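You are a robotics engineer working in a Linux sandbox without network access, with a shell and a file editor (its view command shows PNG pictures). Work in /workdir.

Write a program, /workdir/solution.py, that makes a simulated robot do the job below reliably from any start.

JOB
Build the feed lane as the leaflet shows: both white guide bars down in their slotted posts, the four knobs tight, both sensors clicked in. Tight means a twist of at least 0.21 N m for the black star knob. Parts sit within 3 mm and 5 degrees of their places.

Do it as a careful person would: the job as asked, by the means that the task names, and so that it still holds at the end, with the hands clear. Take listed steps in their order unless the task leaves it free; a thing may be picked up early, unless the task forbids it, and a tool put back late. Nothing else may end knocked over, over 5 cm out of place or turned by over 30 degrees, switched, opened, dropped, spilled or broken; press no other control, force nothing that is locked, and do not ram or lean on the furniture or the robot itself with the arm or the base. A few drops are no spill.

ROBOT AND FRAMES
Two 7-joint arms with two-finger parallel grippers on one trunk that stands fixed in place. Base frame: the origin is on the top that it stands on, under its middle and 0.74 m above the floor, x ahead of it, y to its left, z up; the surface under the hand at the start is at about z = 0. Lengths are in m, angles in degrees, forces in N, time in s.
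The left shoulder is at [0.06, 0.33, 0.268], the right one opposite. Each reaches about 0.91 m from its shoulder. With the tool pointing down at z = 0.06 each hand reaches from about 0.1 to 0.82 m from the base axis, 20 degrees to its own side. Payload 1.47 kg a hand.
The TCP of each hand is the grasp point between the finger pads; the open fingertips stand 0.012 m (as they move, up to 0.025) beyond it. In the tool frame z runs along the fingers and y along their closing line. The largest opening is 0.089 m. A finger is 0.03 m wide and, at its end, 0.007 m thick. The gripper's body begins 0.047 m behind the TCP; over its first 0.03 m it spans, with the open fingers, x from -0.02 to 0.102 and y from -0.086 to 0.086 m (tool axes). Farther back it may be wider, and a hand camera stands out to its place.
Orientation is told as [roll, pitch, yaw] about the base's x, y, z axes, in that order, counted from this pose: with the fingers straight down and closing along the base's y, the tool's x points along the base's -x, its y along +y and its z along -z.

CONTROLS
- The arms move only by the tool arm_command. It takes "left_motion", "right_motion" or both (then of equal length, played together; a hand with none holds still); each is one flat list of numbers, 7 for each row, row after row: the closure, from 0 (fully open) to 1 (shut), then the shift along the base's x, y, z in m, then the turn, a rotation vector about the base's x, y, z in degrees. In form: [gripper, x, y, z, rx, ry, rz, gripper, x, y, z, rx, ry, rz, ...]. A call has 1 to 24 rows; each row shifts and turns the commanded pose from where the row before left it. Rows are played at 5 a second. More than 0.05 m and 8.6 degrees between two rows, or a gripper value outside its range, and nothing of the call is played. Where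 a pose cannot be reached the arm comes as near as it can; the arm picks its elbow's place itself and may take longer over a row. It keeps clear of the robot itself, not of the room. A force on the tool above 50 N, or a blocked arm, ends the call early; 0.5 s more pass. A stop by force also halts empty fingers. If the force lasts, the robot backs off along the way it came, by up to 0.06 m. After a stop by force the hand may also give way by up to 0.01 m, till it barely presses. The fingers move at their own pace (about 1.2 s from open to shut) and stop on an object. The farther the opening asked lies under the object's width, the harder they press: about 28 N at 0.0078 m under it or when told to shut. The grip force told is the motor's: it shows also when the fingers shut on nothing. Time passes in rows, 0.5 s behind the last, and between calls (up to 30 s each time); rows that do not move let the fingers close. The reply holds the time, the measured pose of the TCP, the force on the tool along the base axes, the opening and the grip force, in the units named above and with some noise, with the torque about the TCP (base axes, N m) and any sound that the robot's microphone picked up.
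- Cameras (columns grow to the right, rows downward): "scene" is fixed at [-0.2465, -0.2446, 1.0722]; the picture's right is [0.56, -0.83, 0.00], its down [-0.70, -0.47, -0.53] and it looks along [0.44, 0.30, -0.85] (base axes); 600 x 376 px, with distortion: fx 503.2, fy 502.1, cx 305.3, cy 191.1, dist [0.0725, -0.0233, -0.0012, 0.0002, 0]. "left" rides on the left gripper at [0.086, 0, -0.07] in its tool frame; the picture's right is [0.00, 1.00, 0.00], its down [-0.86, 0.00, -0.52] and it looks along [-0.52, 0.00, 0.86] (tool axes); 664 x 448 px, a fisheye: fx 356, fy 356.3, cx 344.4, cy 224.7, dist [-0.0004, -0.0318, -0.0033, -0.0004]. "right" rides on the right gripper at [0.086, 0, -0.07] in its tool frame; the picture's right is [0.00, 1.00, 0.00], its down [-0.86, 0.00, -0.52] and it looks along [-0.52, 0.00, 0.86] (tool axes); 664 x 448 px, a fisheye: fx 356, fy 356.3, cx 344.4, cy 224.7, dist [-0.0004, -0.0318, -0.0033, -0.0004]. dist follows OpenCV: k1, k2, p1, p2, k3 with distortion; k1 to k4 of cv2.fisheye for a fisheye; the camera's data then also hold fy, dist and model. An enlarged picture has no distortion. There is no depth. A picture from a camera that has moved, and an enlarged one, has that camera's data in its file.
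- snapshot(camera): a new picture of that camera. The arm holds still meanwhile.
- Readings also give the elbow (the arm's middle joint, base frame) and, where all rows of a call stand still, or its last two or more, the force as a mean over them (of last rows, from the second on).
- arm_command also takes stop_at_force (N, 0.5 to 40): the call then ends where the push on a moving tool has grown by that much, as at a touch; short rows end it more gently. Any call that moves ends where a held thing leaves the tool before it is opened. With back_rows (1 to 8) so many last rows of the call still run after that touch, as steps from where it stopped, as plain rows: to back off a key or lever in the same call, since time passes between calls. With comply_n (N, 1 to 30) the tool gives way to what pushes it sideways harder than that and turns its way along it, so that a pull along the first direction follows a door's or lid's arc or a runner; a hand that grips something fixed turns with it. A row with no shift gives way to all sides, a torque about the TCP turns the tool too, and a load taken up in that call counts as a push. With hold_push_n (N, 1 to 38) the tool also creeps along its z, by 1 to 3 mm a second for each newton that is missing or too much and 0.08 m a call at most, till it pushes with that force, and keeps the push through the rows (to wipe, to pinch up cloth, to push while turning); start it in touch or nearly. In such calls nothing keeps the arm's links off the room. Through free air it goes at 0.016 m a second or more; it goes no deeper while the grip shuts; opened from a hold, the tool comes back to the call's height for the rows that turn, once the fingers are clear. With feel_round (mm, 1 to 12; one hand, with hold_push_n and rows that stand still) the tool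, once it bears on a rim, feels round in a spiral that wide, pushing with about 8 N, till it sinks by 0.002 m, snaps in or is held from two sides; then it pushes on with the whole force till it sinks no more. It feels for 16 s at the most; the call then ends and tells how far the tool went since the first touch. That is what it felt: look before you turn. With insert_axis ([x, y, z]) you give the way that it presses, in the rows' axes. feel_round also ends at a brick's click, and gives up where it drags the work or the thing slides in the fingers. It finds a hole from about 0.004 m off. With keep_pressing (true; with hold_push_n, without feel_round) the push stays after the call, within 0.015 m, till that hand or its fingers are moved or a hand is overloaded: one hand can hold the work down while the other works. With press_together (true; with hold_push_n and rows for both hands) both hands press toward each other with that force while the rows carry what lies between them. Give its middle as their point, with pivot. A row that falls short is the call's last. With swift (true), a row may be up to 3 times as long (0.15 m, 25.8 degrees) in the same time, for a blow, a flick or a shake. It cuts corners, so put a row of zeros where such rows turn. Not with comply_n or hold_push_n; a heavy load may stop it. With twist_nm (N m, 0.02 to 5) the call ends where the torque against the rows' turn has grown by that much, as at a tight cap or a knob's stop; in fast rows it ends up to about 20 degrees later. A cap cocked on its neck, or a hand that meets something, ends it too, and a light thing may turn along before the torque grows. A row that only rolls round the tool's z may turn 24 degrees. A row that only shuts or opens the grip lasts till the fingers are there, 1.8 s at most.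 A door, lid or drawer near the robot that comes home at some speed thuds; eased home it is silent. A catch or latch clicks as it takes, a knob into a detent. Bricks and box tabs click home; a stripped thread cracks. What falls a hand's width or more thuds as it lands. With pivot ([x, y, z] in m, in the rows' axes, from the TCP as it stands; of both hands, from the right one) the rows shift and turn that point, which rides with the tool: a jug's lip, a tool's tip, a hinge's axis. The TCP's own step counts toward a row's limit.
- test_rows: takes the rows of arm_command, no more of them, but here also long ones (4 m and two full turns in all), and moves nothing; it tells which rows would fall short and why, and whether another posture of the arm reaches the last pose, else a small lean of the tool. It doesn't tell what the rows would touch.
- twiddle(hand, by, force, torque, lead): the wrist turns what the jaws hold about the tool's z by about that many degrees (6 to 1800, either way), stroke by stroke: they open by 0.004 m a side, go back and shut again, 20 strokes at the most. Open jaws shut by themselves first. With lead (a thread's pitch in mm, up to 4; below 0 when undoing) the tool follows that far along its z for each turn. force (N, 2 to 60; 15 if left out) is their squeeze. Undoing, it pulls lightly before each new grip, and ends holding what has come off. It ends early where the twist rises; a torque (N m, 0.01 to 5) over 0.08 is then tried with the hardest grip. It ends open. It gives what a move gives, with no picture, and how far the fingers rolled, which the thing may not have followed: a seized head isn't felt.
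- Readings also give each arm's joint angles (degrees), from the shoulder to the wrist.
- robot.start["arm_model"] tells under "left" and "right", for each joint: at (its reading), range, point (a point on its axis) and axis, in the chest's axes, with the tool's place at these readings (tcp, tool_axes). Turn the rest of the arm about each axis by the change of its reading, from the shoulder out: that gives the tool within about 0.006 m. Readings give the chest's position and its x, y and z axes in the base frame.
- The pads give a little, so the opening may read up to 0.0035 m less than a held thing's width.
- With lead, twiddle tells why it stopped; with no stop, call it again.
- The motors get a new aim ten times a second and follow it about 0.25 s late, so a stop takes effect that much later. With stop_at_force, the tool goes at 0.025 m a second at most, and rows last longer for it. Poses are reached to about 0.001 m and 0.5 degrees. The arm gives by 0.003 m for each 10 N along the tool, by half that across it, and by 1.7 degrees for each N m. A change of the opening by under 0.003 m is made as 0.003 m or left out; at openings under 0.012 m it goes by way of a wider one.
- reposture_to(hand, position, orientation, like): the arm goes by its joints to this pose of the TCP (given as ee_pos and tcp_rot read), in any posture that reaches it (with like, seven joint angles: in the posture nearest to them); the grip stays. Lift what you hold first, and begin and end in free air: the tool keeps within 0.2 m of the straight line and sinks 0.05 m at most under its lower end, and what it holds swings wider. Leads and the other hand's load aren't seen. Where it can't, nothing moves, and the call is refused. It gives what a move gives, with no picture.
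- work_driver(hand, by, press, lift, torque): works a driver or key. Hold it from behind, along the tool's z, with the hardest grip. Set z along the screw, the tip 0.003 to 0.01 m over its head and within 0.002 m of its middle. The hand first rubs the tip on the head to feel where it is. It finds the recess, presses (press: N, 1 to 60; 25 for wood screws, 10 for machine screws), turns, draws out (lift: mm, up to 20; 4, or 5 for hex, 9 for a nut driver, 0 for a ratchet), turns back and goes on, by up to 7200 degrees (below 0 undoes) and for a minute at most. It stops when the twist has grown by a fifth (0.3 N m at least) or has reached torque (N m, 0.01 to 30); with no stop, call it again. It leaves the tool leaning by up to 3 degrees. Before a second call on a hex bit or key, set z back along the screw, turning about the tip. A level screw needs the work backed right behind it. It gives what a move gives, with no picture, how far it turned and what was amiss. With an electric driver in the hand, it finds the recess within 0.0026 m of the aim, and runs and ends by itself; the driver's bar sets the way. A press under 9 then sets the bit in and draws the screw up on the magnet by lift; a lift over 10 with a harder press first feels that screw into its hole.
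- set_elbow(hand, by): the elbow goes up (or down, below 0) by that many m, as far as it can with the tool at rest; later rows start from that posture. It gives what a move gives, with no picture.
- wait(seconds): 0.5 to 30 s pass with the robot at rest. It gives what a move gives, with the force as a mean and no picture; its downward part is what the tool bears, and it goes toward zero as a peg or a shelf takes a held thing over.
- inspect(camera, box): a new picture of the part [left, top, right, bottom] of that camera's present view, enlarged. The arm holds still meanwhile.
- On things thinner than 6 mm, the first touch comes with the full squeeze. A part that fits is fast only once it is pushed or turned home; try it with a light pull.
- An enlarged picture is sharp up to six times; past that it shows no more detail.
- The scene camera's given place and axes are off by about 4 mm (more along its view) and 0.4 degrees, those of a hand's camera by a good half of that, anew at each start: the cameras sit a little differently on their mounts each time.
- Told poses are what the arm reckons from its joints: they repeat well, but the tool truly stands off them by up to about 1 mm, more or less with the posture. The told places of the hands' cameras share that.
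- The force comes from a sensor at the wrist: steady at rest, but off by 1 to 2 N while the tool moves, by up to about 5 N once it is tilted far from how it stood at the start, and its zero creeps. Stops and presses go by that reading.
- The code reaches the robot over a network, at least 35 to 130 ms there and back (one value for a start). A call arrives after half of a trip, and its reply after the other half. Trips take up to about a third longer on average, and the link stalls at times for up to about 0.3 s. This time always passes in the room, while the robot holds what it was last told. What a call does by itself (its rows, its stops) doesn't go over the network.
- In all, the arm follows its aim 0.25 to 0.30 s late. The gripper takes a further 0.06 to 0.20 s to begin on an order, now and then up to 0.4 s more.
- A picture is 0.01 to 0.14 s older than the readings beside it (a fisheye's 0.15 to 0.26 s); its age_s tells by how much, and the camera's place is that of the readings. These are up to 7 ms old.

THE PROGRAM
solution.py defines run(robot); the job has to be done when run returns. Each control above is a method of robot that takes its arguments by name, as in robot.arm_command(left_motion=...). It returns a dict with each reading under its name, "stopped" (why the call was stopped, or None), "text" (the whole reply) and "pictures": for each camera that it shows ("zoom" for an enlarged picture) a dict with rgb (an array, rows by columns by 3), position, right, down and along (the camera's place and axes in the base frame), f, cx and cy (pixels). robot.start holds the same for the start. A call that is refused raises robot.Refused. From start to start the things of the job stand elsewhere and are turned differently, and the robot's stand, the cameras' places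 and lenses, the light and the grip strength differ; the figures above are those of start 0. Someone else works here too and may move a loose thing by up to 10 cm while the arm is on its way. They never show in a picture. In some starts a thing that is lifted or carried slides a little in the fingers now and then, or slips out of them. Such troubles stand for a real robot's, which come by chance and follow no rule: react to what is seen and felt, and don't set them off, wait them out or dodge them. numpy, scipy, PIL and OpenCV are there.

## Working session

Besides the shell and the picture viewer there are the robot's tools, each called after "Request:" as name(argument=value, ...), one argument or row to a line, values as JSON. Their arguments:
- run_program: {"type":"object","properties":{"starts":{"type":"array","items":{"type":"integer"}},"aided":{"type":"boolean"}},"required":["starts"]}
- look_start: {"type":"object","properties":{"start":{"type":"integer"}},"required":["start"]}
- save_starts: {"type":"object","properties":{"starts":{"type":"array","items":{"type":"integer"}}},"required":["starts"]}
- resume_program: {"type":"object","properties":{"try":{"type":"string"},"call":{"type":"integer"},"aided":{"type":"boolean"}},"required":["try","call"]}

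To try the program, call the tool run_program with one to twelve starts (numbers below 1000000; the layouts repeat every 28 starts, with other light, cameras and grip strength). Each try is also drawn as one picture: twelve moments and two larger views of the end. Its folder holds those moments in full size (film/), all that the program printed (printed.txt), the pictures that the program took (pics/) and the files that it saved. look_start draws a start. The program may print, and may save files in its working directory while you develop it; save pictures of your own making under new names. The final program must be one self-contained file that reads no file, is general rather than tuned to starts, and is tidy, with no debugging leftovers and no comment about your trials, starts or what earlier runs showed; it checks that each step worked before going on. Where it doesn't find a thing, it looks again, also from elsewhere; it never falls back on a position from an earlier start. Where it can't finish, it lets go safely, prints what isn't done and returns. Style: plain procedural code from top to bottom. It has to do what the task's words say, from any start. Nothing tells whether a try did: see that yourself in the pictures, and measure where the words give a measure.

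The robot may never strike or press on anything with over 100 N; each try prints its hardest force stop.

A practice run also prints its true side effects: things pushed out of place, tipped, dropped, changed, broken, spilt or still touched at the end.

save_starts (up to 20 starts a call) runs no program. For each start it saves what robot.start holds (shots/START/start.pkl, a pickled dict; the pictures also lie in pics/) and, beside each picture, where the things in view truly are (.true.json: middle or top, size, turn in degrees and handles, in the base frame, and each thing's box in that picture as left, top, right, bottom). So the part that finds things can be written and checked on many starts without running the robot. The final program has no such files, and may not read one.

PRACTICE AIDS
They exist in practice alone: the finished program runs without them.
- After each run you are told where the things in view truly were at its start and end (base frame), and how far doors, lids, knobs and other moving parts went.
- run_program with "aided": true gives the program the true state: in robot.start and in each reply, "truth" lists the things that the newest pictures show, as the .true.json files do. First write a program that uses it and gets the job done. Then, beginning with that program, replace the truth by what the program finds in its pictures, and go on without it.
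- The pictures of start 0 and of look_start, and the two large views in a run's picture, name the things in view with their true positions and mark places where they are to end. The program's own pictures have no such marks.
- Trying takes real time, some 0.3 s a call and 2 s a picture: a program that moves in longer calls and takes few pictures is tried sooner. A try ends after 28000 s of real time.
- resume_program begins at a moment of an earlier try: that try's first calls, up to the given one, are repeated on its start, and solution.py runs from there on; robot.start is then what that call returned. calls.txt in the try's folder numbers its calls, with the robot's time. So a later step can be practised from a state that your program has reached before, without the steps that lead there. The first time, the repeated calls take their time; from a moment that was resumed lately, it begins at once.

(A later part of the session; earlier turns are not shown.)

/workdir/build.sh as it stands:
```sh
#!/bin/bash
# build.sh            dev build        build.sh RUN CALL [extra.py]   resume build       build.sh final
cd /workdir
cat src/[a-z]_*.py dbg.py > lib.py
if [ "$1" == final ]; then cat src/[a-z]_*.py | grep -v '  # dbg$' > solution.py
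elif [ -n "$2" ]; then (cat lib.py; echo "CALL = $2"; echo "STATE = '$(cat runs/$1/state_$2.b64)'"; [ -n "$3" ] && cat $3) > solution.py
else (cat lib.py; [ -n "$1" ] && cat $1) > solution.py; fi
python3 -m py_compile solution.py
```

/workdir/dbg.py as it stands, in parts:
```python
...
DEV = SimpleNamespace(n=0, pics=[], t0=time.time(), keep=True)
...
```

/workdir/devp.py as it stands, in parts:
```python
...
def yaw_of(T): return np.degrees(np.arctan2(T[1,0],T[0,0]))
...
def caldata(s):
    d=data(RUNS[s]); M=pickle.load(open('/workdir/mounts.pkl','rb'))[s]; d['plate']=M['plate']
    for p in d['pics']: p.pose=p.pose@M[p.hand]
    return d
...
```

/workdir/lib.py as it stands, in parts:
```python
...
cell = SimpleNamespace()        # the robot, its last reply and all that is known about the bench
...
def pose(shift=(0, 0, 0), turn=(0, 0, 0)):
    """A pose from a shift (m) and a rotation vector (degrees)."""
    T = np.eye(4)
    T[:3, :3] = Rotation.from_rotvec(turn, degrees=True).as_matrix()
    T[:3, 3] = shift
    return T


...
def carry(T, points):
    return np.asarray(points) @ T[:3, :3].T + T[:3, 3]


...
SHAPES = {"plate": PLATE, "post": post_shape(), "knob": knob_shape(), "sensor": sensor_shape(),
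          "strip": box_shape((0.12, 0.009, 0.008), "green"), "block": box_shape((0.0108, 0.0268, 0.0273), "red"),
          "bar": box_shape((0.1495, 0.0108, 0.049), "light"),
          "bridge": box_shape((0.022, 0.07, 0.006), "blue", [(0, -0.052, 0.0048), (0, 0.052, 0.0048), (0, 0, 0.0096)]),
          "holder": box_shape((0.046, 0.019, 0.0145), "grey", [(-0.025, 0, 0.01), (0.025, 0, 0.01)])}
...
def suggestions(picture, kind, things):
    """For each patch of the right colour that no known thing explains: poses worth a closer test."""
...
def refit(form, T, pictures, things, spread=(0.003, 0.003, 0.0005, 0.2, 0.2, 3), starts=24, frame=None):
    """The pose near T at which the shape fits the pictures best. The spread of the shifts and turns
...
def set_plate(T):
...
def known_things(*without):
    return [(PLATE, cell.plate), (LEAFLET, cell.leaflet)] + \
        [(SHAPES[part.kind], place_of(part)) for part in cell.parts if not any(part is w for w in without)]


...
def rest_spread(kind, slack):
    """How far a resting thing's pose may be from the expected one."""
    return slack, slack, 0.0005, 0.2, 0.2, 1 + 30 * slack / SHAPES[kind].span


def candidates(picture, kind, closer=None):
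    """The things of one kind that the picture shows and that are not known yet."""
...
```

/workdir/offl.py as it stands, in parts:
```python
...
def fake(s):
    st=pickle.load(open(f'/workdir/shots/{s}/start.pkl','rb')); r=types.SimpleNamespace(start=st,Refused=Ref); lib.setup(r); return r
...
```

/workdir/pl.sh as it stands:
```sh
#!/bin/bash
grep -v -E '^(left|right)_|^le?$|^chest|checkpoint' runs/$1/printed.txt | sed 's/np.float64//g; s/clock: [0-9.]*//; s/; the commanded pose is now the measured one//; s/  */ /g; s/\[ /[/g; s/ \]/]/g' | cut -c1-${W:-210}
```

View /workdir/runs/014_start1/film.png

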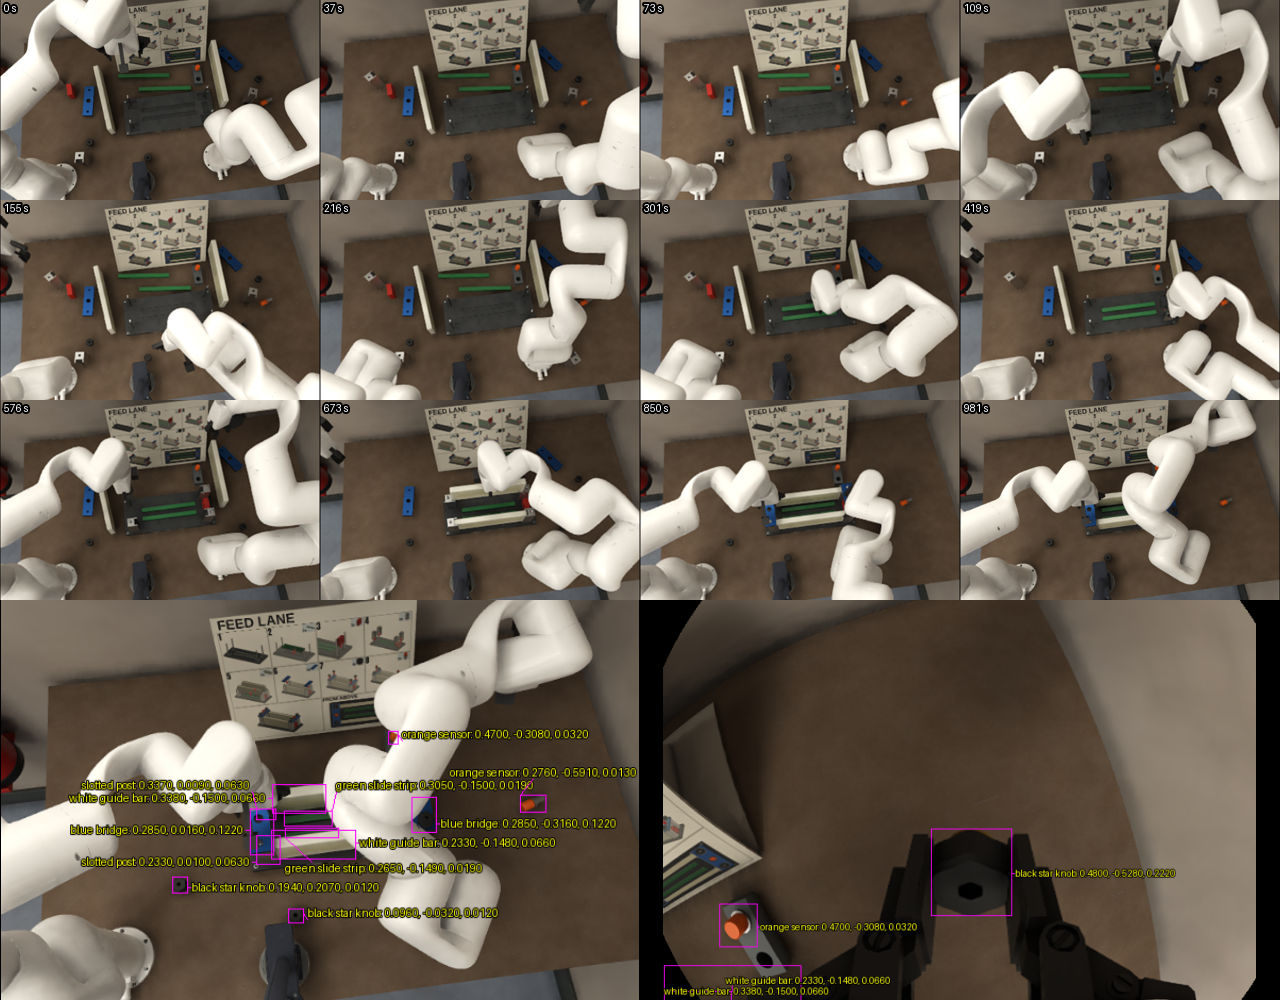

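View /workdir/pics/leaf0.png

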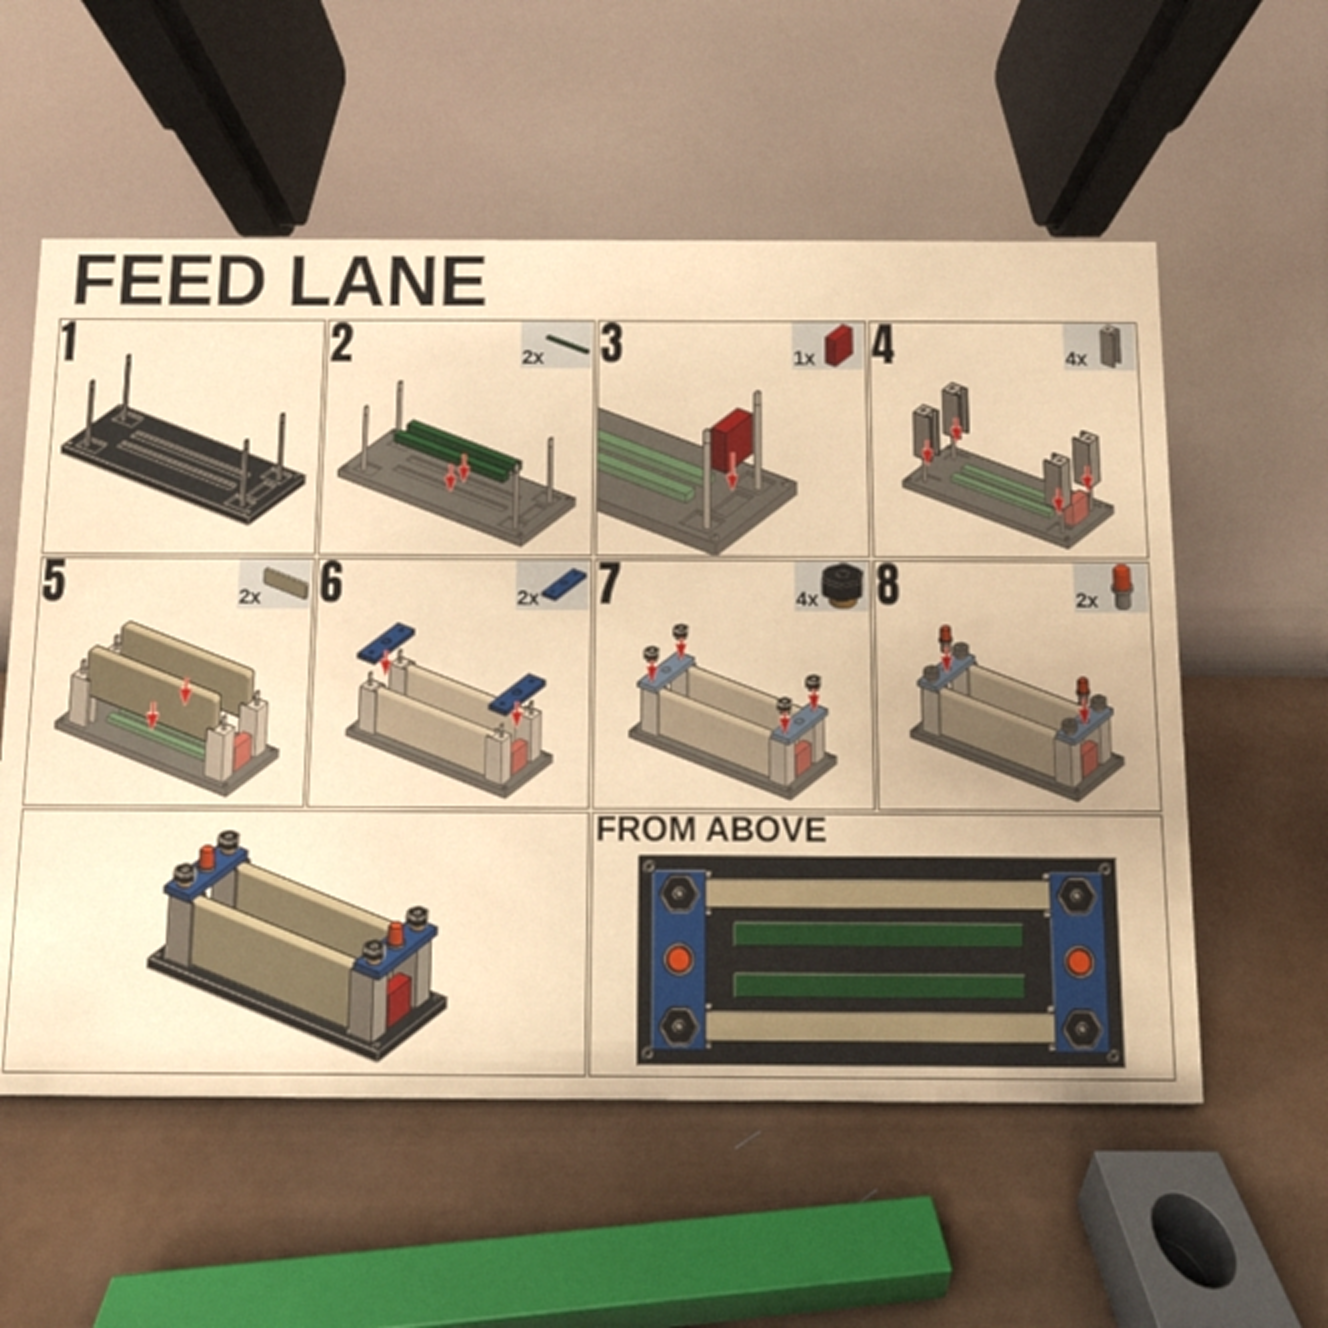

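```bash
cd /workdir; python3 kv.py 014_start1 488 520 499 509:0 && cp pics/m1.png pics/m2.png
```

```text
[(664, 664, 3), (664, 664, 3), (664, 664, 3), (448, 664, 3)]
```

View /workdir/pics/m2.png

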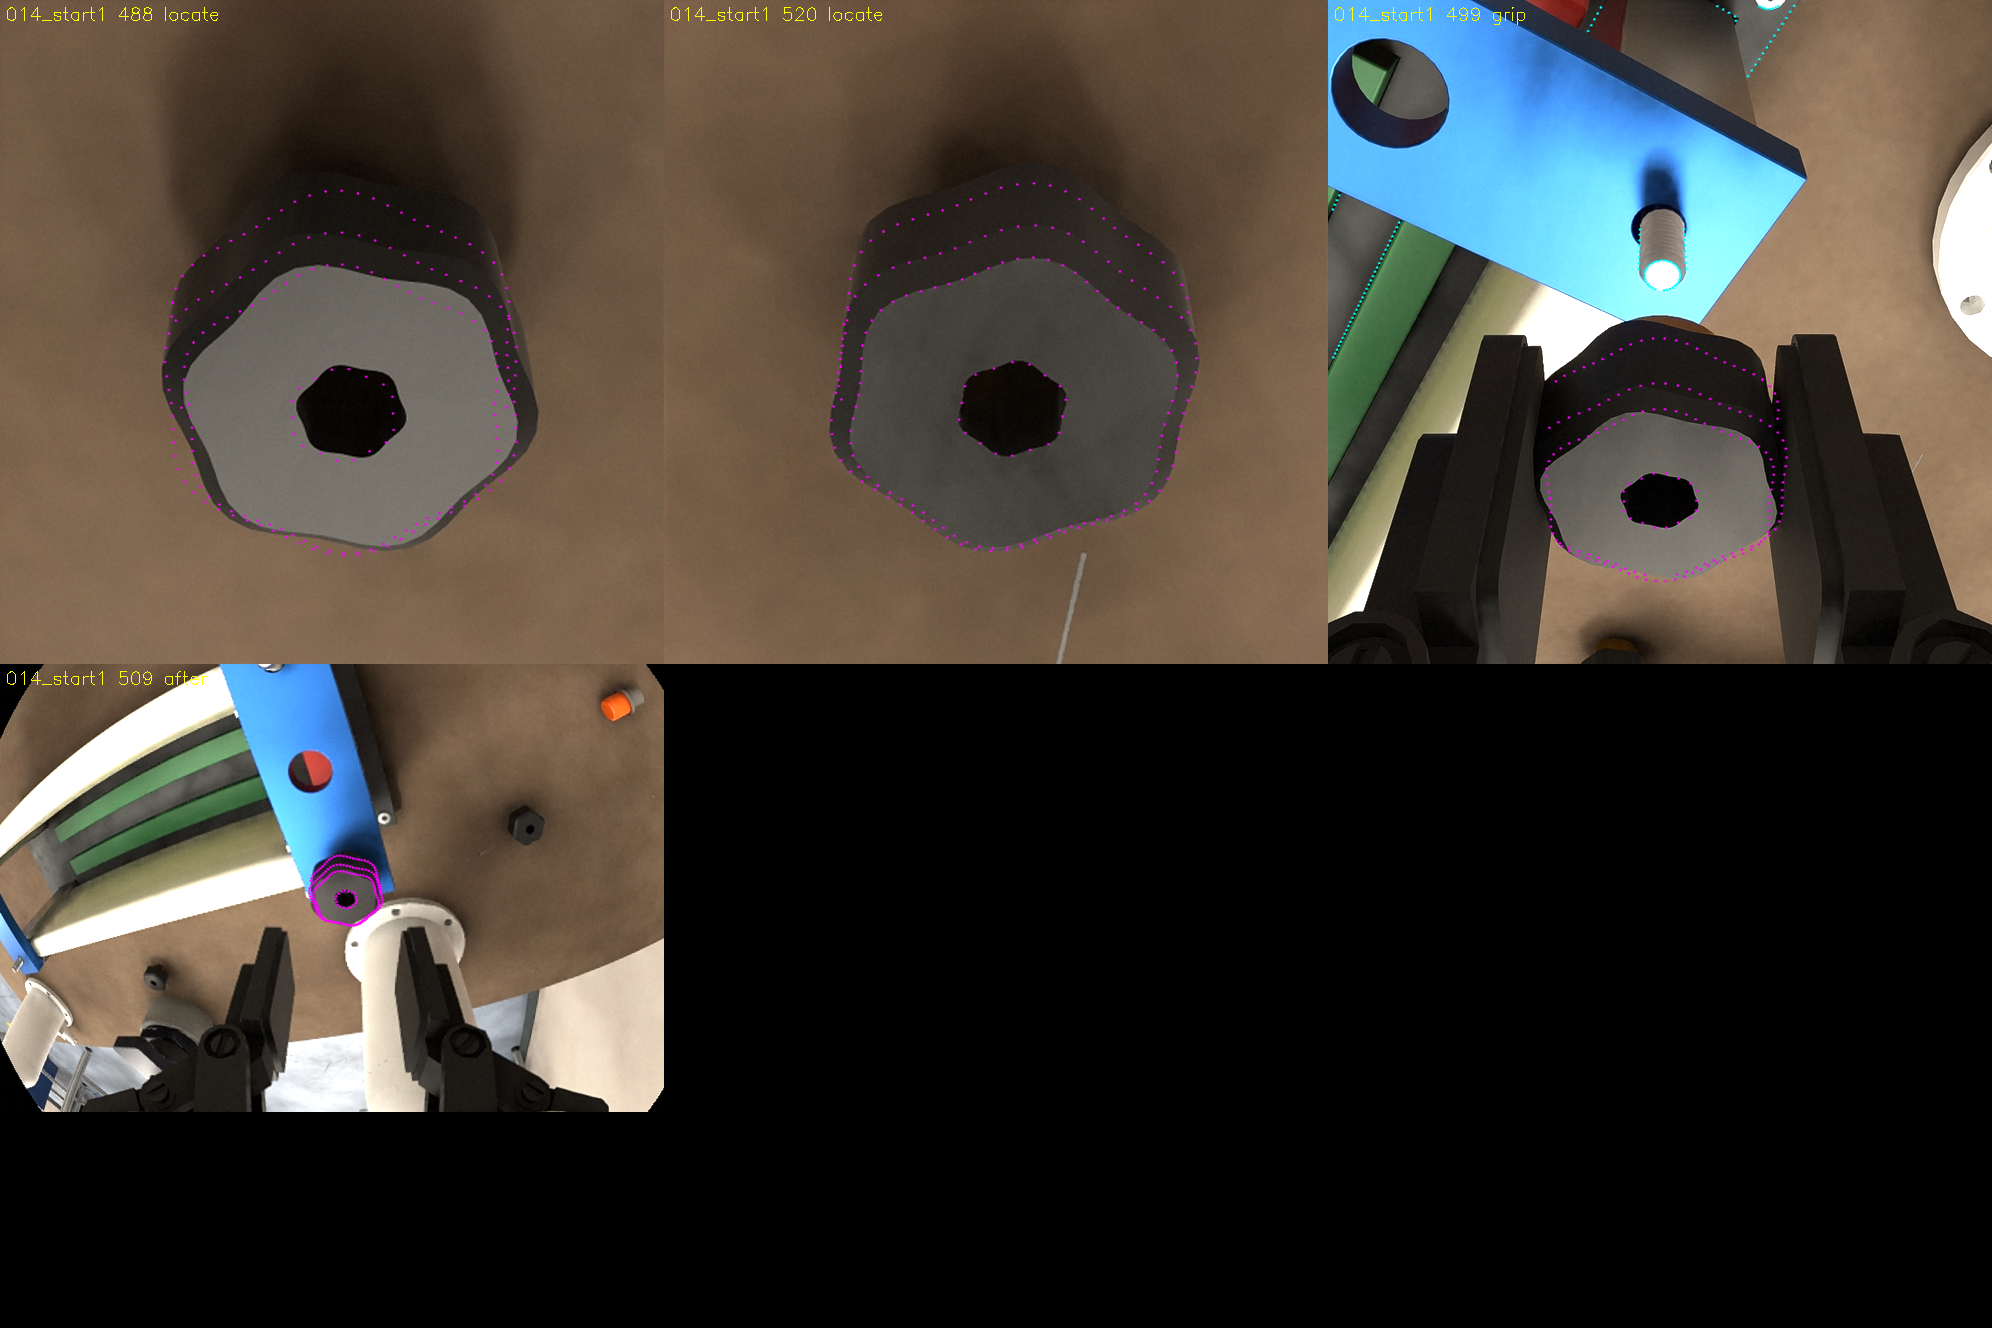

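```bash
cd /workdir; grep -A14 -E 'twiddle|sank knob' runs/014_start1/printed.txt | grep -E 'twiddle|sank|right_(joint|tcp|ee|torque|wrist)|sound|rolled' | cut -c1-200; echo; ./pl.sh 014_start5 | grep -A200 'plan bar' | head -60
```

```text
[502 786s] sank knob True 7.23 [-0.4 -1.3  0.4] clock: 785.6
[503 850s] twiddle None [ 0.79 -1.14  3.33] clock: 849.9
right_ee_pos: [0.2328, -0.3162, 0.1639]
right_tcp_rot: [0.9, -0.1, 39.8]
right_wrist_force: [0.0, -1.1, 0.1]
right_torque: [0.19, -0.02, -0.02]
[504 914s] twiddle None [-0.409 -0.837 -0.366] clock: 914.2
right_ee_pos: [0.2316, -0.3159, 0.1602]
right_tcp_rot: [0.7, 0.0, 39.3]
right_wrist_force: [0.2, -1.1, -0.2]
right_torque: [0.19, 0.01, -0.01]
   <505 twiddle stopped: the twist at the wrist rose to the torque asked for>
[505 950s] twiddle the twist at the wrist rose to the torque asked for [ 1.49 -1.54 -1.77] clock: 950.3
right_ee_pos: [0.2335, -0.3166, 0.1588]
right_tcp_rot: [-0.4, -0.9, 163.9]
right_wrist_force: [-0.2, -1.7, 0.0]
right_torque: [0.28, -0.04, -0.01]

[270 434s] plan bar right [0.37 -0.41 0.049] 0 0.234
[275 442s] locate bar [1.235 -0.27 0.505] [0.004 0.014 -0.096] 0.726 [0.337 0.195 0.622]
[277 445s] locate bar [-0.091 -0.093 0.875] [0.004 0.033 -0.057] 0.877 [0.805 0.171 0.343]
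[281 452s] grip 0.022 [-0.265 0.069 -0.943] [-0.78 0.6 0.71]
[283 456s] lifted 0.022 [-0.9 0.1 -6.8]
[290 466s] in hand [-0.04 -0.357 1.257] [-0.025 -0.348 0.178] [(0.78), (0.79)] [1. 0.067 0.228] [0.298 0.205 0.037]
[290 466s] plate [-0.618 -0.478 0.471] [-0.016 0.034 -0.166] 0.572 [0.268 0.358 0.51] [0.092 0.095 0.077]
[291 467s] landing [-0.289 0.369 -0.356] [-0.232 -0.058 0.174]
[293 471s] sank bar True 90.04 [-0.8 3.5 -5.7] 
left
[294 480s] felt None [0.11 5.07 9.24] 
[295 481s] sank on -0.056
[299 485s] plan bar right [0.378 0.105 0.049] 1 0.007
[302 490s] locate bar [-1.79 -2.5 0.1] [0.01 0.075 -0.168] 0.727 [0.318 0.195 0.617]
[302 490s] gone knob [0.154 -0.222 0.012] 0.17
[304 492s] locate bar [-0.738 0.778 -0.199] [-0.026 0.043 0.007] 0.857 [0.808 0.171 0.343]
[308 498s] grip 0.022 [0.676 0.098 -0.175] [-1.25 -0.68 0.82]
[310 502s] lifted 0.022 [-1.1 -0.1 -7.4]
[318 513s] in hand [-0.037 -0.836 0.059] [-0.05 -0.232 -0.102] [(0.72), (0.72)] [1. 0.066 0.243] [0.299 0.223 0.041]
[318 513s] plate [2.51 -0.32 0.68] [-0.019 -0.054 0.12] 0.766 [0.36 0.574 0.931] [0.097 0.098 0.108]
[319 514s] landing [-0.241 0.117 -0.328] [0.051 0.204 0.268]
[321 520s] sank bar True 44.87 [-1.7 -3.7 -0.6] 
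 <322 arm_command stopped: stopped in row 2 (right hand): it sank and bears again, or is held from two sides>
[322 526s] felt stopped in row 2 (right hand): it sank and bears again, or is held from two sides [0.46 -5.28 44.07] 
[323 527s] sank on 44.07
[327 531s] in hand [-0.248 0.17 1.088] [0.09 -12.61 -0.68] [(0.24), (0.54)] [4.8 0.1 1.21] [0.296 0.351 0.058]
[327 531s] plate [2.99 -1.22 -0.35] [-0.026 -0.036 0.134] 0.52 [0.307 0.368 0.815] [0.097 0.098 0.097]
[328 532s] landing [-0.086 0.716 -0.523] [0.264 -0.321 0.023]
[330 537s] sank bar True 69.68 [-1.2 0.3 -6.8] 
left
 <331 arm_command stopped: stopped in row 2 (right hand): it sank and bears again, or is held from two sides>
[331 540s] felt stopped in row 2 (right hand): it sank and bears again, or is held from two sides [-0.89 -0.58 55.28] 
[332 541s] sank on 53.88
[336 545s] in hand [1.59 -0.78 -3.92] [-0.37 -13.6 0.92] [(0.58), (0.74)] [4.47 0.07 2.25] [0.282 0.398 0.109]
[336 545s] plate [2.63 -0.87 0.51] [-0.011 -0.052 0.124] 0.476 [0.327 0.419 0.846] [0.094 0.098 0.099]
[337 546s] landing [0.439 -0.511 -0.06] [0.052 0.041 -0.098]
[338 549s] sank bar True 96.64 [-1.4 0.3 -7.] 
 <339 arm_command stopped: stopped in row 2 (right hand): it sank and bears again, or is held from two sides>
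[339 558s] felt stopped in row 2 (right hand): it sank and bears again, or is held from two sides [0.24 10.79 46.14] 
[340 559s] sank on 46.14
the bar does not go in
Traceback (most recent call last):
 File "solution.py", line 1626, in run
 build()
 ~~~~~^^
 File "solution.py", line 1612, in build
 fit_next(kind)
 ~~~~~~~~^^^^^^
 File "solution.py", line 1574, in fit_next
 return fit_in(plan.hand, plan.goals, seat)
 File "solution.py", line 1545, in fit_in
 raise Trouble(f"the {part.kind} does not go in")
<run_path>.Trouble: the bar does not go in
[341 561s] end 661 s real 29 s cpu
```

```bash
cd /workdir; python3 kv.py 014_start5 318:0 318:1 290:0 290:1 && cp pics/m1.png pics/m2.png
```

```text
[(448, 664, 3), (664, 664, 3), (448, 664, 3), (664, 664, 3)]
```

View /workdir/pics/m2.png

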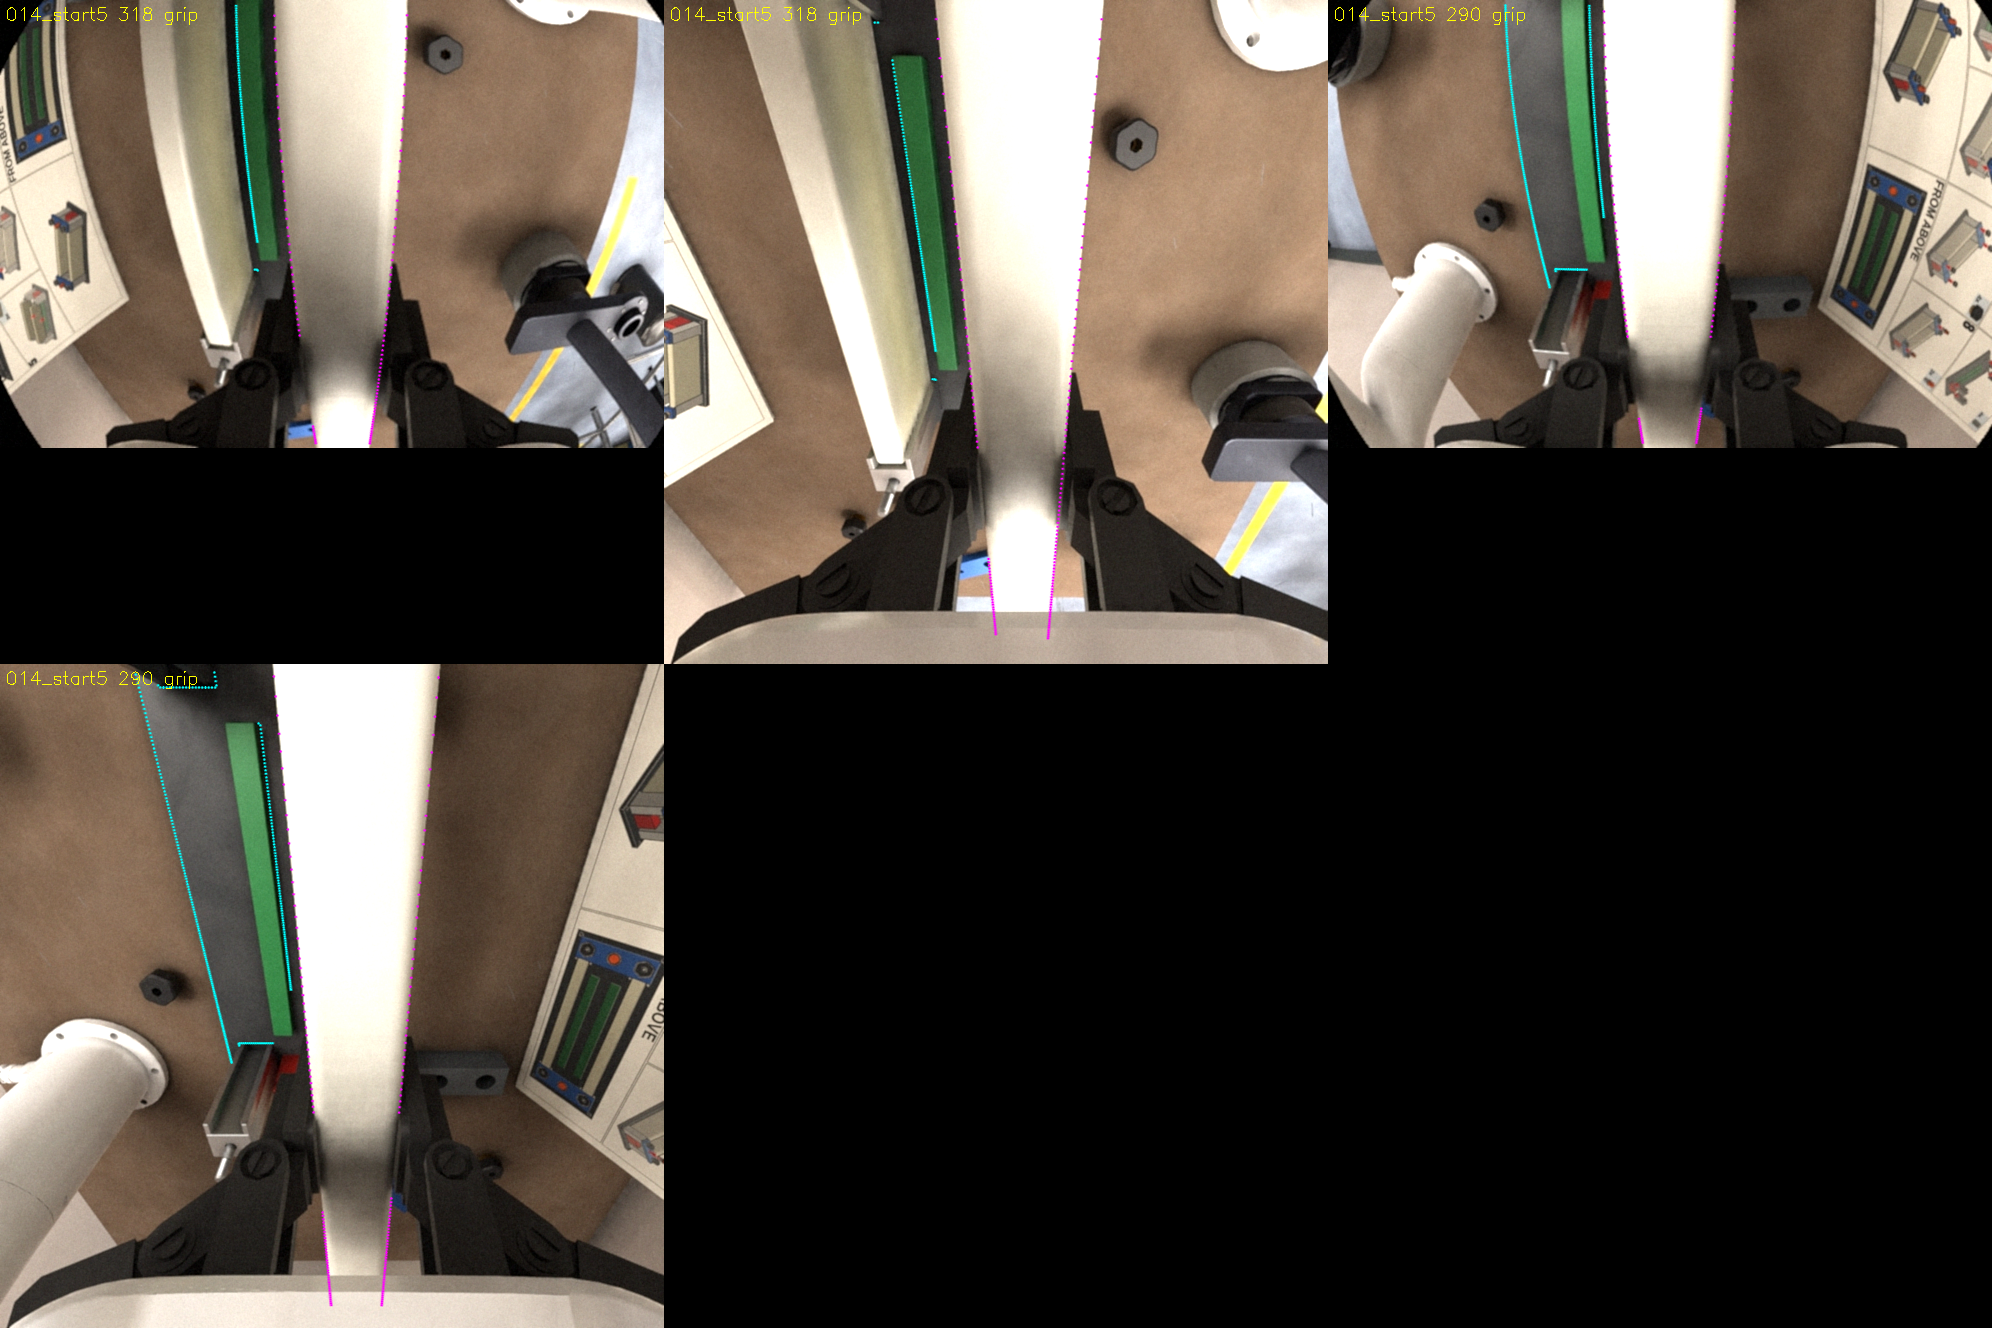

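```bash
cd /workdir; cat offl.py t12.py t14.py truths.py; ls runs/014_start1/pics | head -8; ls runs/014_start1/pics | wc -l
```

```text
import pickle, types, numpy as np, importlib
import lib
from lib import *
class Ref(Exception): pass
def fake(s):
    st=pickle.load(open(f'/workdir/shots/{s}/start.pkl','rb')); r=types.SimpleNamespace(start=st,Refused=Ref); lib.setup(r); return r
np.set_printoptions(precision=3,suppress=True,linewidth=180)
# offline: survey on recorded pictures, then plan the whole job
from devp import *
import sys
lib.DEV.keep=False
quiet='-q' in sys.argv
for s in [int(a) for a in sys.argv[1:] if a!='-q']:
    fake(s); d=caldata(s); set_plate(d['plate']); t0=time.time()
    L=lib.log; lib.log=lambda *a:None
    for p in d['pics']:
        if p.tag=='survey': notice(p)
    lib.log=L
    TT=[(t['name'].split()[-1],t) for t in d['truth']]
    print(s,'missing',missing(),'n',len(cell.parts),round(time.time()-t0),end=' ')
    for p in cell.parts:
        e=min([norm(p.pose[:3,3]-t['centre']) for k,t in TT if k==p.kind]+[9])
        if e>0.003 and p.kind!='holder': print(p.kind,round(e*1000),end='; ')
    print()
    for p in cell.parts:
        if p.kind=='sensor':
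            p.pose=tpose(min([t for k,t in TT if k=='sensor'],key=lambda t:norm(p.pose[:3,3]-t['centre']))); p.sure=True
    pickle.dump((cell.plate,cell.parts),open(f'layouts/{s}.pkl','wb'))
# offline: plan the whole job on a saved layout
from devp import *
import sys
def layout(s):
    fake(s); plate,parts=pickle.load(open(f'layouts/{s}.pkl','rb')); set_plate(plate); cell.parts=parts
for s in map(int,sys.argv[1:]):
    layout(s); print(s,end=' ')
    def pk(part,plan): cell.cur=part; cell.plan=plan; cell.sl=round(slant_of(part.pose@plan.grasp.tool))
    def fi(hand,goals,seat): cell.cur.pose=goals[0]; cell.cur.seat=seat; print(f'{cell.cur.kind[:2]}{hand[0].upper()}{cell.sl or ""}',end='')
    def sd(hand,goals): cell.cur.pose=goals[0]; print(f'({cell.cur.kind[:2]}{hand[0].upper()}{cell.sl or ""}>{goals[0][0,3]:.2f},{goals[0][1,3]:.2f})',end='')
    lib.pick,lib.fit_in,lib.set_down,lib.survey,lib.log=pk,fi,sd,lambda k:None,lambda *a:None
    for kind in ORDER:
        for _ in range(8):
            if not loose(kind) or not to_do(kind): break
            t0=time.time()
            try: fit_next(kind)
            except Trouble as e: print('!!',e,[p.pose[:3,3] for p in loose(kind)],end=' '); break
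            finally: print(f'[{time.time()-t0:.0f}]' if time.time()-t0>2 else '',end=' ',flush=True)
    print()
import json, pickle, numpy as np
def things(s):
    out={}
    for c in ('scene','left','right'):
        try: d=json.load(open(f'/workdir/shots/{s}/pics/000_{c}.true.json'))
        except Exception: continue
        for t in d['things']:
            out[(t['name'],tuple(t['centre']))]=t
    return sorted(out.values(), key=lambda t:t['name'])
if __name__=='__main__':
    for s in range(14):
        d=pickle.load(open(f'/workdir/shots/{s}/start.pkl','rb'))
        print('---',s,'L',d['left_ee_pos'],d['left_tcp_rot'],'R',d['right_ee_pos'],d['right_tcp_rot'], 'sh', d['arm_model']['left']['point'][0], d['chest position'], 'f',d['pictures']['left']['f'],d['pictures']['right']['f'],d['pictures']['left']['rgb'].shape)
        cur=None; line=''
        for t in things(s):
            if t['name']!=cur:
                line+=f"\n  {t['name'].split()[-1]} {t['size'] if s<2 else ''}:"; cur=t['name']
            line+=f" ({t['centre'][0]:.2f},{t['centre'][1]:.2f},{t['centre'][2]:.3f},{t['yaw']:.0f}{'' if t['tilt']==0 else ',T'+str(t['tilt'])})"
        print(line[1:])
000_left.json
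000_left.png
000_right.json
000_right.png
000_scene.json
000_scene.png
003_left.json
003_left.png
226
```

```bash
cd /workdir; mkdir -p bak/src_15 && cp src/*.py dbg.py bak/src_15/; ./build.sh; cat > t18.py <<'E'
# holder detection on recorded survey pictures
from devp import *
import sys
lib.DEV.keep=False
for s in map(int,sys.argv[1:]):
    fake(s); d=caldata(s); set_plate(d['plate']); L=lib.log; lib.log=lambda *a:None
    H=carry(cell.plate,(0.16,-0.18,0)); out=[]
    for i,p in enumerate(d['pics']):
        if p.tag!='survey': continue
        for kind in ("bar","strip","bridge","block"):
            for fit in candidates(p,kind): cell.parts.append(SimpleNamespace(kind=kind,pose=fit.pose,seat=None,sure=True))
        for found in suggestions(p,'holder',known_things()):
            sc,T=max(found,key=lambda f:f[0])
            f=refit(SHAPES['holder'],T,[p],known_things(),rest_spread('holder',0.0035),12)
            out.append(f"{i}:({f.pose[0,3]-cell.plate[0,3]:.3f},{f.pose[1,3]-cell.plate[1,3]:.3f},{yaw_of(f.pose):.0f}) {sc:.2f}/{f.support:.2f}")
    print(s,[(np.round(np.array(t['centre'])-cell.plate[:3,3],3).tolist(),t['tilt']) for t in d['truth'] if 'sensor' in t['name']],'\n    ',' '.join(out))
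E
(OMP_NUM_THREADS=1 python3 t18.py 0 1 2 3 4 5 6 > o1.txt & OMP_NUM_THREADS=1 python3 t18.py 7 8 9 10 11 12 13 > o2.txt; wait); cat o1.txt o2.txt
```

```text
0 [([-0.137, -0.325, 0.013], 91), ([0.135, -0.378, 0.013], 91)] 
     8:(-0.160,0.318,146) 0.68/0.22 8:(0.150,0.365,107) 0.46/0.20 9:(-0.148,0.317,125) 0.63/0.12 9:(0.185,0.364,55) 0.51/0.21 10:(0.203,0.335,162) 0.48/0.17 11:(-0.197,0.270,3) 0.53/0.18 13:(0.159,-0.180,0) 0.92/0.67 13:(-0.153,-0.074,151) 0.69/0.27 14:(0.159,-0.179,1) 0.85/0.65 14:(-0.225,0.115,145) 0.45/0.22 15:(0.159,-0.182,0) 0.82/0.63 16:(0.040,-0.506,101) 0.48/0.11 16:(0.159,-0.182,0) 0.90/0.71
1 [([-0.009, -0.441, 0.013], 91), ([0.185, -0.158, 0.032], 0)] 
     8:(-0.211,-0.133,173) 0.45/0.10 8:(0.159,-0.154,177) 0.80/0.52 9:(0.155,-0.146,19) 0.46/0.21 11:(-0.191,0.363,60) 0.55/0.11 12:(-0.188,0.498,129) 0.46/0.18 13:(-0.002,-0.411,73) 0.60/0.16 13:(0.158,-0.157,177) 0.75/0.55 14:(0.063,-0.426,158) 0.49/0.20 14:(0.158,-0.157,177) 0.70/0.48 15:(0.160,-0.156,177) 0.71/0.51
2 [([0.042, -0.215, 0.013], 91), ([0.124, -0.434, 0.013], 91)] 
     8:(0.159,-0.181,0) 0.98/0.72 8:(0.159,-0.181,0) 0.97/0.71 8:(0.140,0.219,174) 0.56/0.27 9:(0.029,-0.323,1) 0.52/0.23 9:(0.159,-0.181,-0) 0.80/0.61 9:(0.073,0.355,43) 0.61/0.11 9:(-0.383,0.496,89) 0.45/0.17 9:(-0.154,0.496,41) 0.46/0.15 13:(0.287,-0.361,135) 0.64/0.10 13:(0.201,-0.258,180) 0.68/0.21 13:(0.160,-0.181,-0) 0.93/0.83 14:(-0.044,-0.259,180) 0.50/0.44 14:(0.161,-0.181,0) 0.53/0.75 15:(0.161,-0.181,-0) 0.47/0.69 16:(0.162,-0.180,-0) 0.52/0.72 17:(0.258,-0.300,44) 0.46/0.13 17:(0.161,-0.180,0) 0.56/0.72
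3 [([0.182, -0.131, 0.013], 91), ([0.097, -0.484, 0.013], 91)] 
     9:(0.039,0.334,101) 0.61/0.12 13:(0.161,-0.181,-0) 0.93/0.70 14:(0.161,-0.181,0) 0.85/0.70 14:(-0.150,0.097,40) 0.45/0.15 15:(0.030,-0.340,151) 0.50/0.15 15:(0.159,-0.180,0) 0.80/0.66 16:(0.159,-0.180,-0) 0.87/0.75
4 [([0.279, -0.437, 0.013], 91), ([0.275, -0.294, 0.013], 91)] 
     8:(0.159,-0.180,1) 0.85/0.68 9:(0.124,-0.293,9) 0.47/0.16 9:(0.159,-0.181,178) 0.61/0.57 11:(-0.195,0.437,92) 0.47/0.15 13:(0.074,-0.233,3) 0.64/0.33 13:(0.160,-0.180,-0) 0.93/0.77 14:(-0.020,-0.397,132) 0.57/0.26 14:(0.159,-0.181,-0) 0.82/0.59 16:(0.160,-0.180,0) 0.65/0.57 17:(0.159,-0.180,0) 0.87/0.68
5 [([-0.058, -0.329, 0.013], 91), ([0.095, -0.156, 0.027], 0)] 
     8:(0.160,-0.179,0) 0.87/0.69 9:(0.160,0.178,169) 0.66/0.16 12:(-0.187,0.496,125) 0.45/0.14 13:(0.159,-0.180,-0) 0.95/0.64 14:(0.158,-0.180,1) 0.69/0.41 14:(0.157,0.203,29) 0.46/0.16 15:(0.159,-0.179,0) 0.82/0.57 16:(0.187,-0.552,144) 0.52/0.16 16:(0.159,-0.179,0) 0.91/0.63
6 [([0.049, -0.339, 0.013], 91), ([0.009, -0.43, 0.013], 91)] 
     8:(0.159,-0.178,1) 0.90/0.64 8:(0.159,-0.178,-0) 0.98/0.65 8:(0.091,0.485,98) 0.66/0.22 9:(0.159,-0.183,174) 0.50/0.48 9:(0.159,-0.181,-0) 0.50/0.63 9:(-0.204,0.547,40) 0.45/0.19 10:(0.151,0.438,11) 0.48/0.11 12:(0.246,0.356,133) 0.53/0.14 13:(0.238,-0.376,115) 0.70/0.25 13:(0.160,-0.180,-0) 0.92/0.73 14:(0.186,-0.549,134) 0.53/0.29 14:(0.160,-0.182,1) 0.73/0.57 15:(0.161,-0.181,180) 0.54/0.56 16:(0.161,-0.500,148) 0.52/0.16 16:(0.161,-0.180,-0) 0.87/0.66 17:(0.160,-0.178,0) 0.91/0.73
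7 [([-0.244, -0.194, 0.013], 91), ([-0.097, -0.156, 0.013], 96)] 
     8:(0.159,-0.181,1) 0.89/0.67 8:(0.159,-0.181,0) 0.96/0.68 8:(0.163,0.216,-1) 0.57/0.13 9:(0.159,-0.183,174) 0.52/0.44 9:(0.159,-0.183,174) 0.53/0.44 9:(-0.208,0.544,40) 0.45/0.16 10:(-0.153,0.312,140) 0.55/0.11 11:(-0.057,0.454,86) 0.50/0.28 13:(0.317,-0.421,160) 0.48/0.09 13:(0.300,-0.412,128) 0.63/0.09 13:(0.160,-0.181,-0) 0.89/0.74 14:(0.024,-0.428,99) 0.61/0.11 14:(0.159,-0.181,0) 0.73/0.58 15:(0.159,-0.180,0) 0.55/0.54 16:(0.309,-0.367,5) 0.75/0.30 16:(0.159,-0.181,0) 0.90/0.64 17:(0.302,-0.364,175) 0.55/0.20 17:(0.159,-0.180,0) 0.94/0.70
8 [([0.008, -0.319, 0.013], 91), ([0.131, -0.52, 0.013], 91)] 
     8:(0.159,-0.180,1) 0.86/0.71 8:(0.159,-0.180,0) 0.95/0.72 9:(0.159,-0.181,-0) 0.68/0.67 9:(0.159,-0.181,-0) 0.71/0.68 9:(-0.020,0.372,100) 0.45/0.07 9:(0.142,0.414,47) 0.48/0.16 9:(-0.272,0.516,146) 0.45/0.23 11:(0.113,0.367,143) 0.46/0.27 13:(0.393,-0.351,152) 0.69/0.32 13:(0.159,-0.181,-0) 0.94/0.77 14:(0.161,-0.181,0) 0.83/0.67
9 [([-0.234, -0.282, 0.013], 91), ([-0.003, -0.35, 0.013], 91), ([0.161, -0.18, 0.015], 0)] 
     10:(-0.003,0.487,3) 0.46/0.19 13:(0.236,-0.462,121) 0.64/0.15 13:(0.098,-0.386,72) 0.59/0.20 13:(0.159,-0.179,-0) 0.94/0.77 14:(0.144,-0.400,139) 0.75/0.26 14:(0.160,-0.180,-0) 0.78/0.65 15:(0.150,-0.354,160) 0.62/0.20 15:(0.159,-0.179,0) 0.84/0.72 16:(0.271,-0.420,145) 0.64/0.16 16:(0.130,-0.361,148) 0.56/0.19 17:(0.229,-0.418,137) 0.53/0.20
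10 [([-0.057, -0.425, 0.013], 91), ([-0.207, -0.232, 0.013], 91)] 
     8:(-0.092,0.395,118) 0.53/0.14 9:(-0.035,0.395,84) 0.71/0.24 11:(-0.080,0.369,93) 0.51/0.14 12:(-0.111,0.357,147) 0.51/0.07 13:(0.159,-0.180,0) 0.90/0.72 13:(-0.175,-0.158,41) 0.55/0.14 14:(-0.279,-0.360,41) 0.46/0.15 14:(-0.275,-0.362,34) 0.46/0.16 14:(0.159,-0.179,1) 0.77/0.58 15:(0.069,-0.528,120) 0.59/0.12 15:(0.159,-0.179,0) 0.82/0.63 16:(0.043,-0.536,107) 0.58/0.26 16:(0.043,-0.536,107) 0.59/0.26
11 [([-0.015, -0.315, 0.013], 91), ([0.183, -0.168, 0.032], 0), ([0.158, -0.17, 0.015], 0)] 
     8:(0.162,-0.277,101) 0.50/0.25 8:(0.156,-0.170,7) 0.79/0.55 8:(0.079,0.285,23) 0.53/0.12 8:(0.036,0.358,83) 0.53/0.24 10:(-0.235,0.285,73) 0.48/0.18 10:(-0.235,0.287,77) 0.50/0.11 11:(-0.274,0.287,62) 0.57/0.05 11:(-0.274,0.287,62) 0.57/0.06 12:(-0.190,0.463,52) 0.46/0.20 13:(0.141,-0.250,1) 0.73/0.30 13:(0.157,-0.170,6) 0.72/0.65 14:(-0.088,-0.396,112) 0.78/0.32 14:(0.155,-0.169,7) 0.64/0.39 15:(-0.075,-0.366,112) 0.55/0.11 15:(0.156,-0.169,5) 0.63/0.53 16:(0.156,-0.168,6) 0.66/0.61
12 [([0.129, -0.501, 0.013], 91), ([-0.009, -0.384, 0.013], 91)] 
     8:(-0.300,0.279,143) 0.51/0.15 9:(0.159,-0.181,-0) 0.63/0.49 9:(-0.234,0.170,12) 0.48/0.21 9:(-0.249,0.312,40) 0.52/0.22 13:(0.158,-0.180,-0) 0.93/0.71 14:(-0.276,-0.261,34) 0.45/0.20 14:(0.159,-0.180,-0) 0.77/0.59 14:(-0.229,-0.125,135) 0.46/0.26 15:(0.159,-0.180,0) 0.84/0.66 16:(0.159,-0.180,-0) 0.63/0.79
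13 [([-0.117, -0.169, 0.013], 96), ([0.082, -0.404, 0.013], 91)] 
     8:(-0.214,-0.138,164) 0.45/0.14 8:(0.159,-0.176,179) 0.81/0.68 8:(-0.156,-0.042,44) 0.57/0.27 8:(-0.135,0.125,17) 0.73/0.33 9:(-0.204,-0.145,144) 0.46/0.11 9:(-0.086,0.118,13) 0.45/0.14 10:(-0.118,0.106,88) 0.56/0.15 11:(-0.124,0.112,82) 0.54/0.22 11:(-0.026,0.415,116) 0.45/0.13 12:(-0.156,0.090,30) 0.48/0.20 12:(-0.069,0.384,108) 0.46/0.19 12:(-0.189,0.499,128) 0.47/0.14 13:(-0.054,-0.355,55) 0.76/0.34 13:(0.159,-0.181,-0) 0.92/0.65 14:(-0.022,-0.356,132) 0.65/0.18 14:(0.158,-0.181,-0) 0.79/0.57 15:(0.005,-0.327,141) 0.45/0.14 15:(0.158,-0.181,-1) 0.56/0.61 16:(0.159,-0.181,0) 0.64/0.63
```

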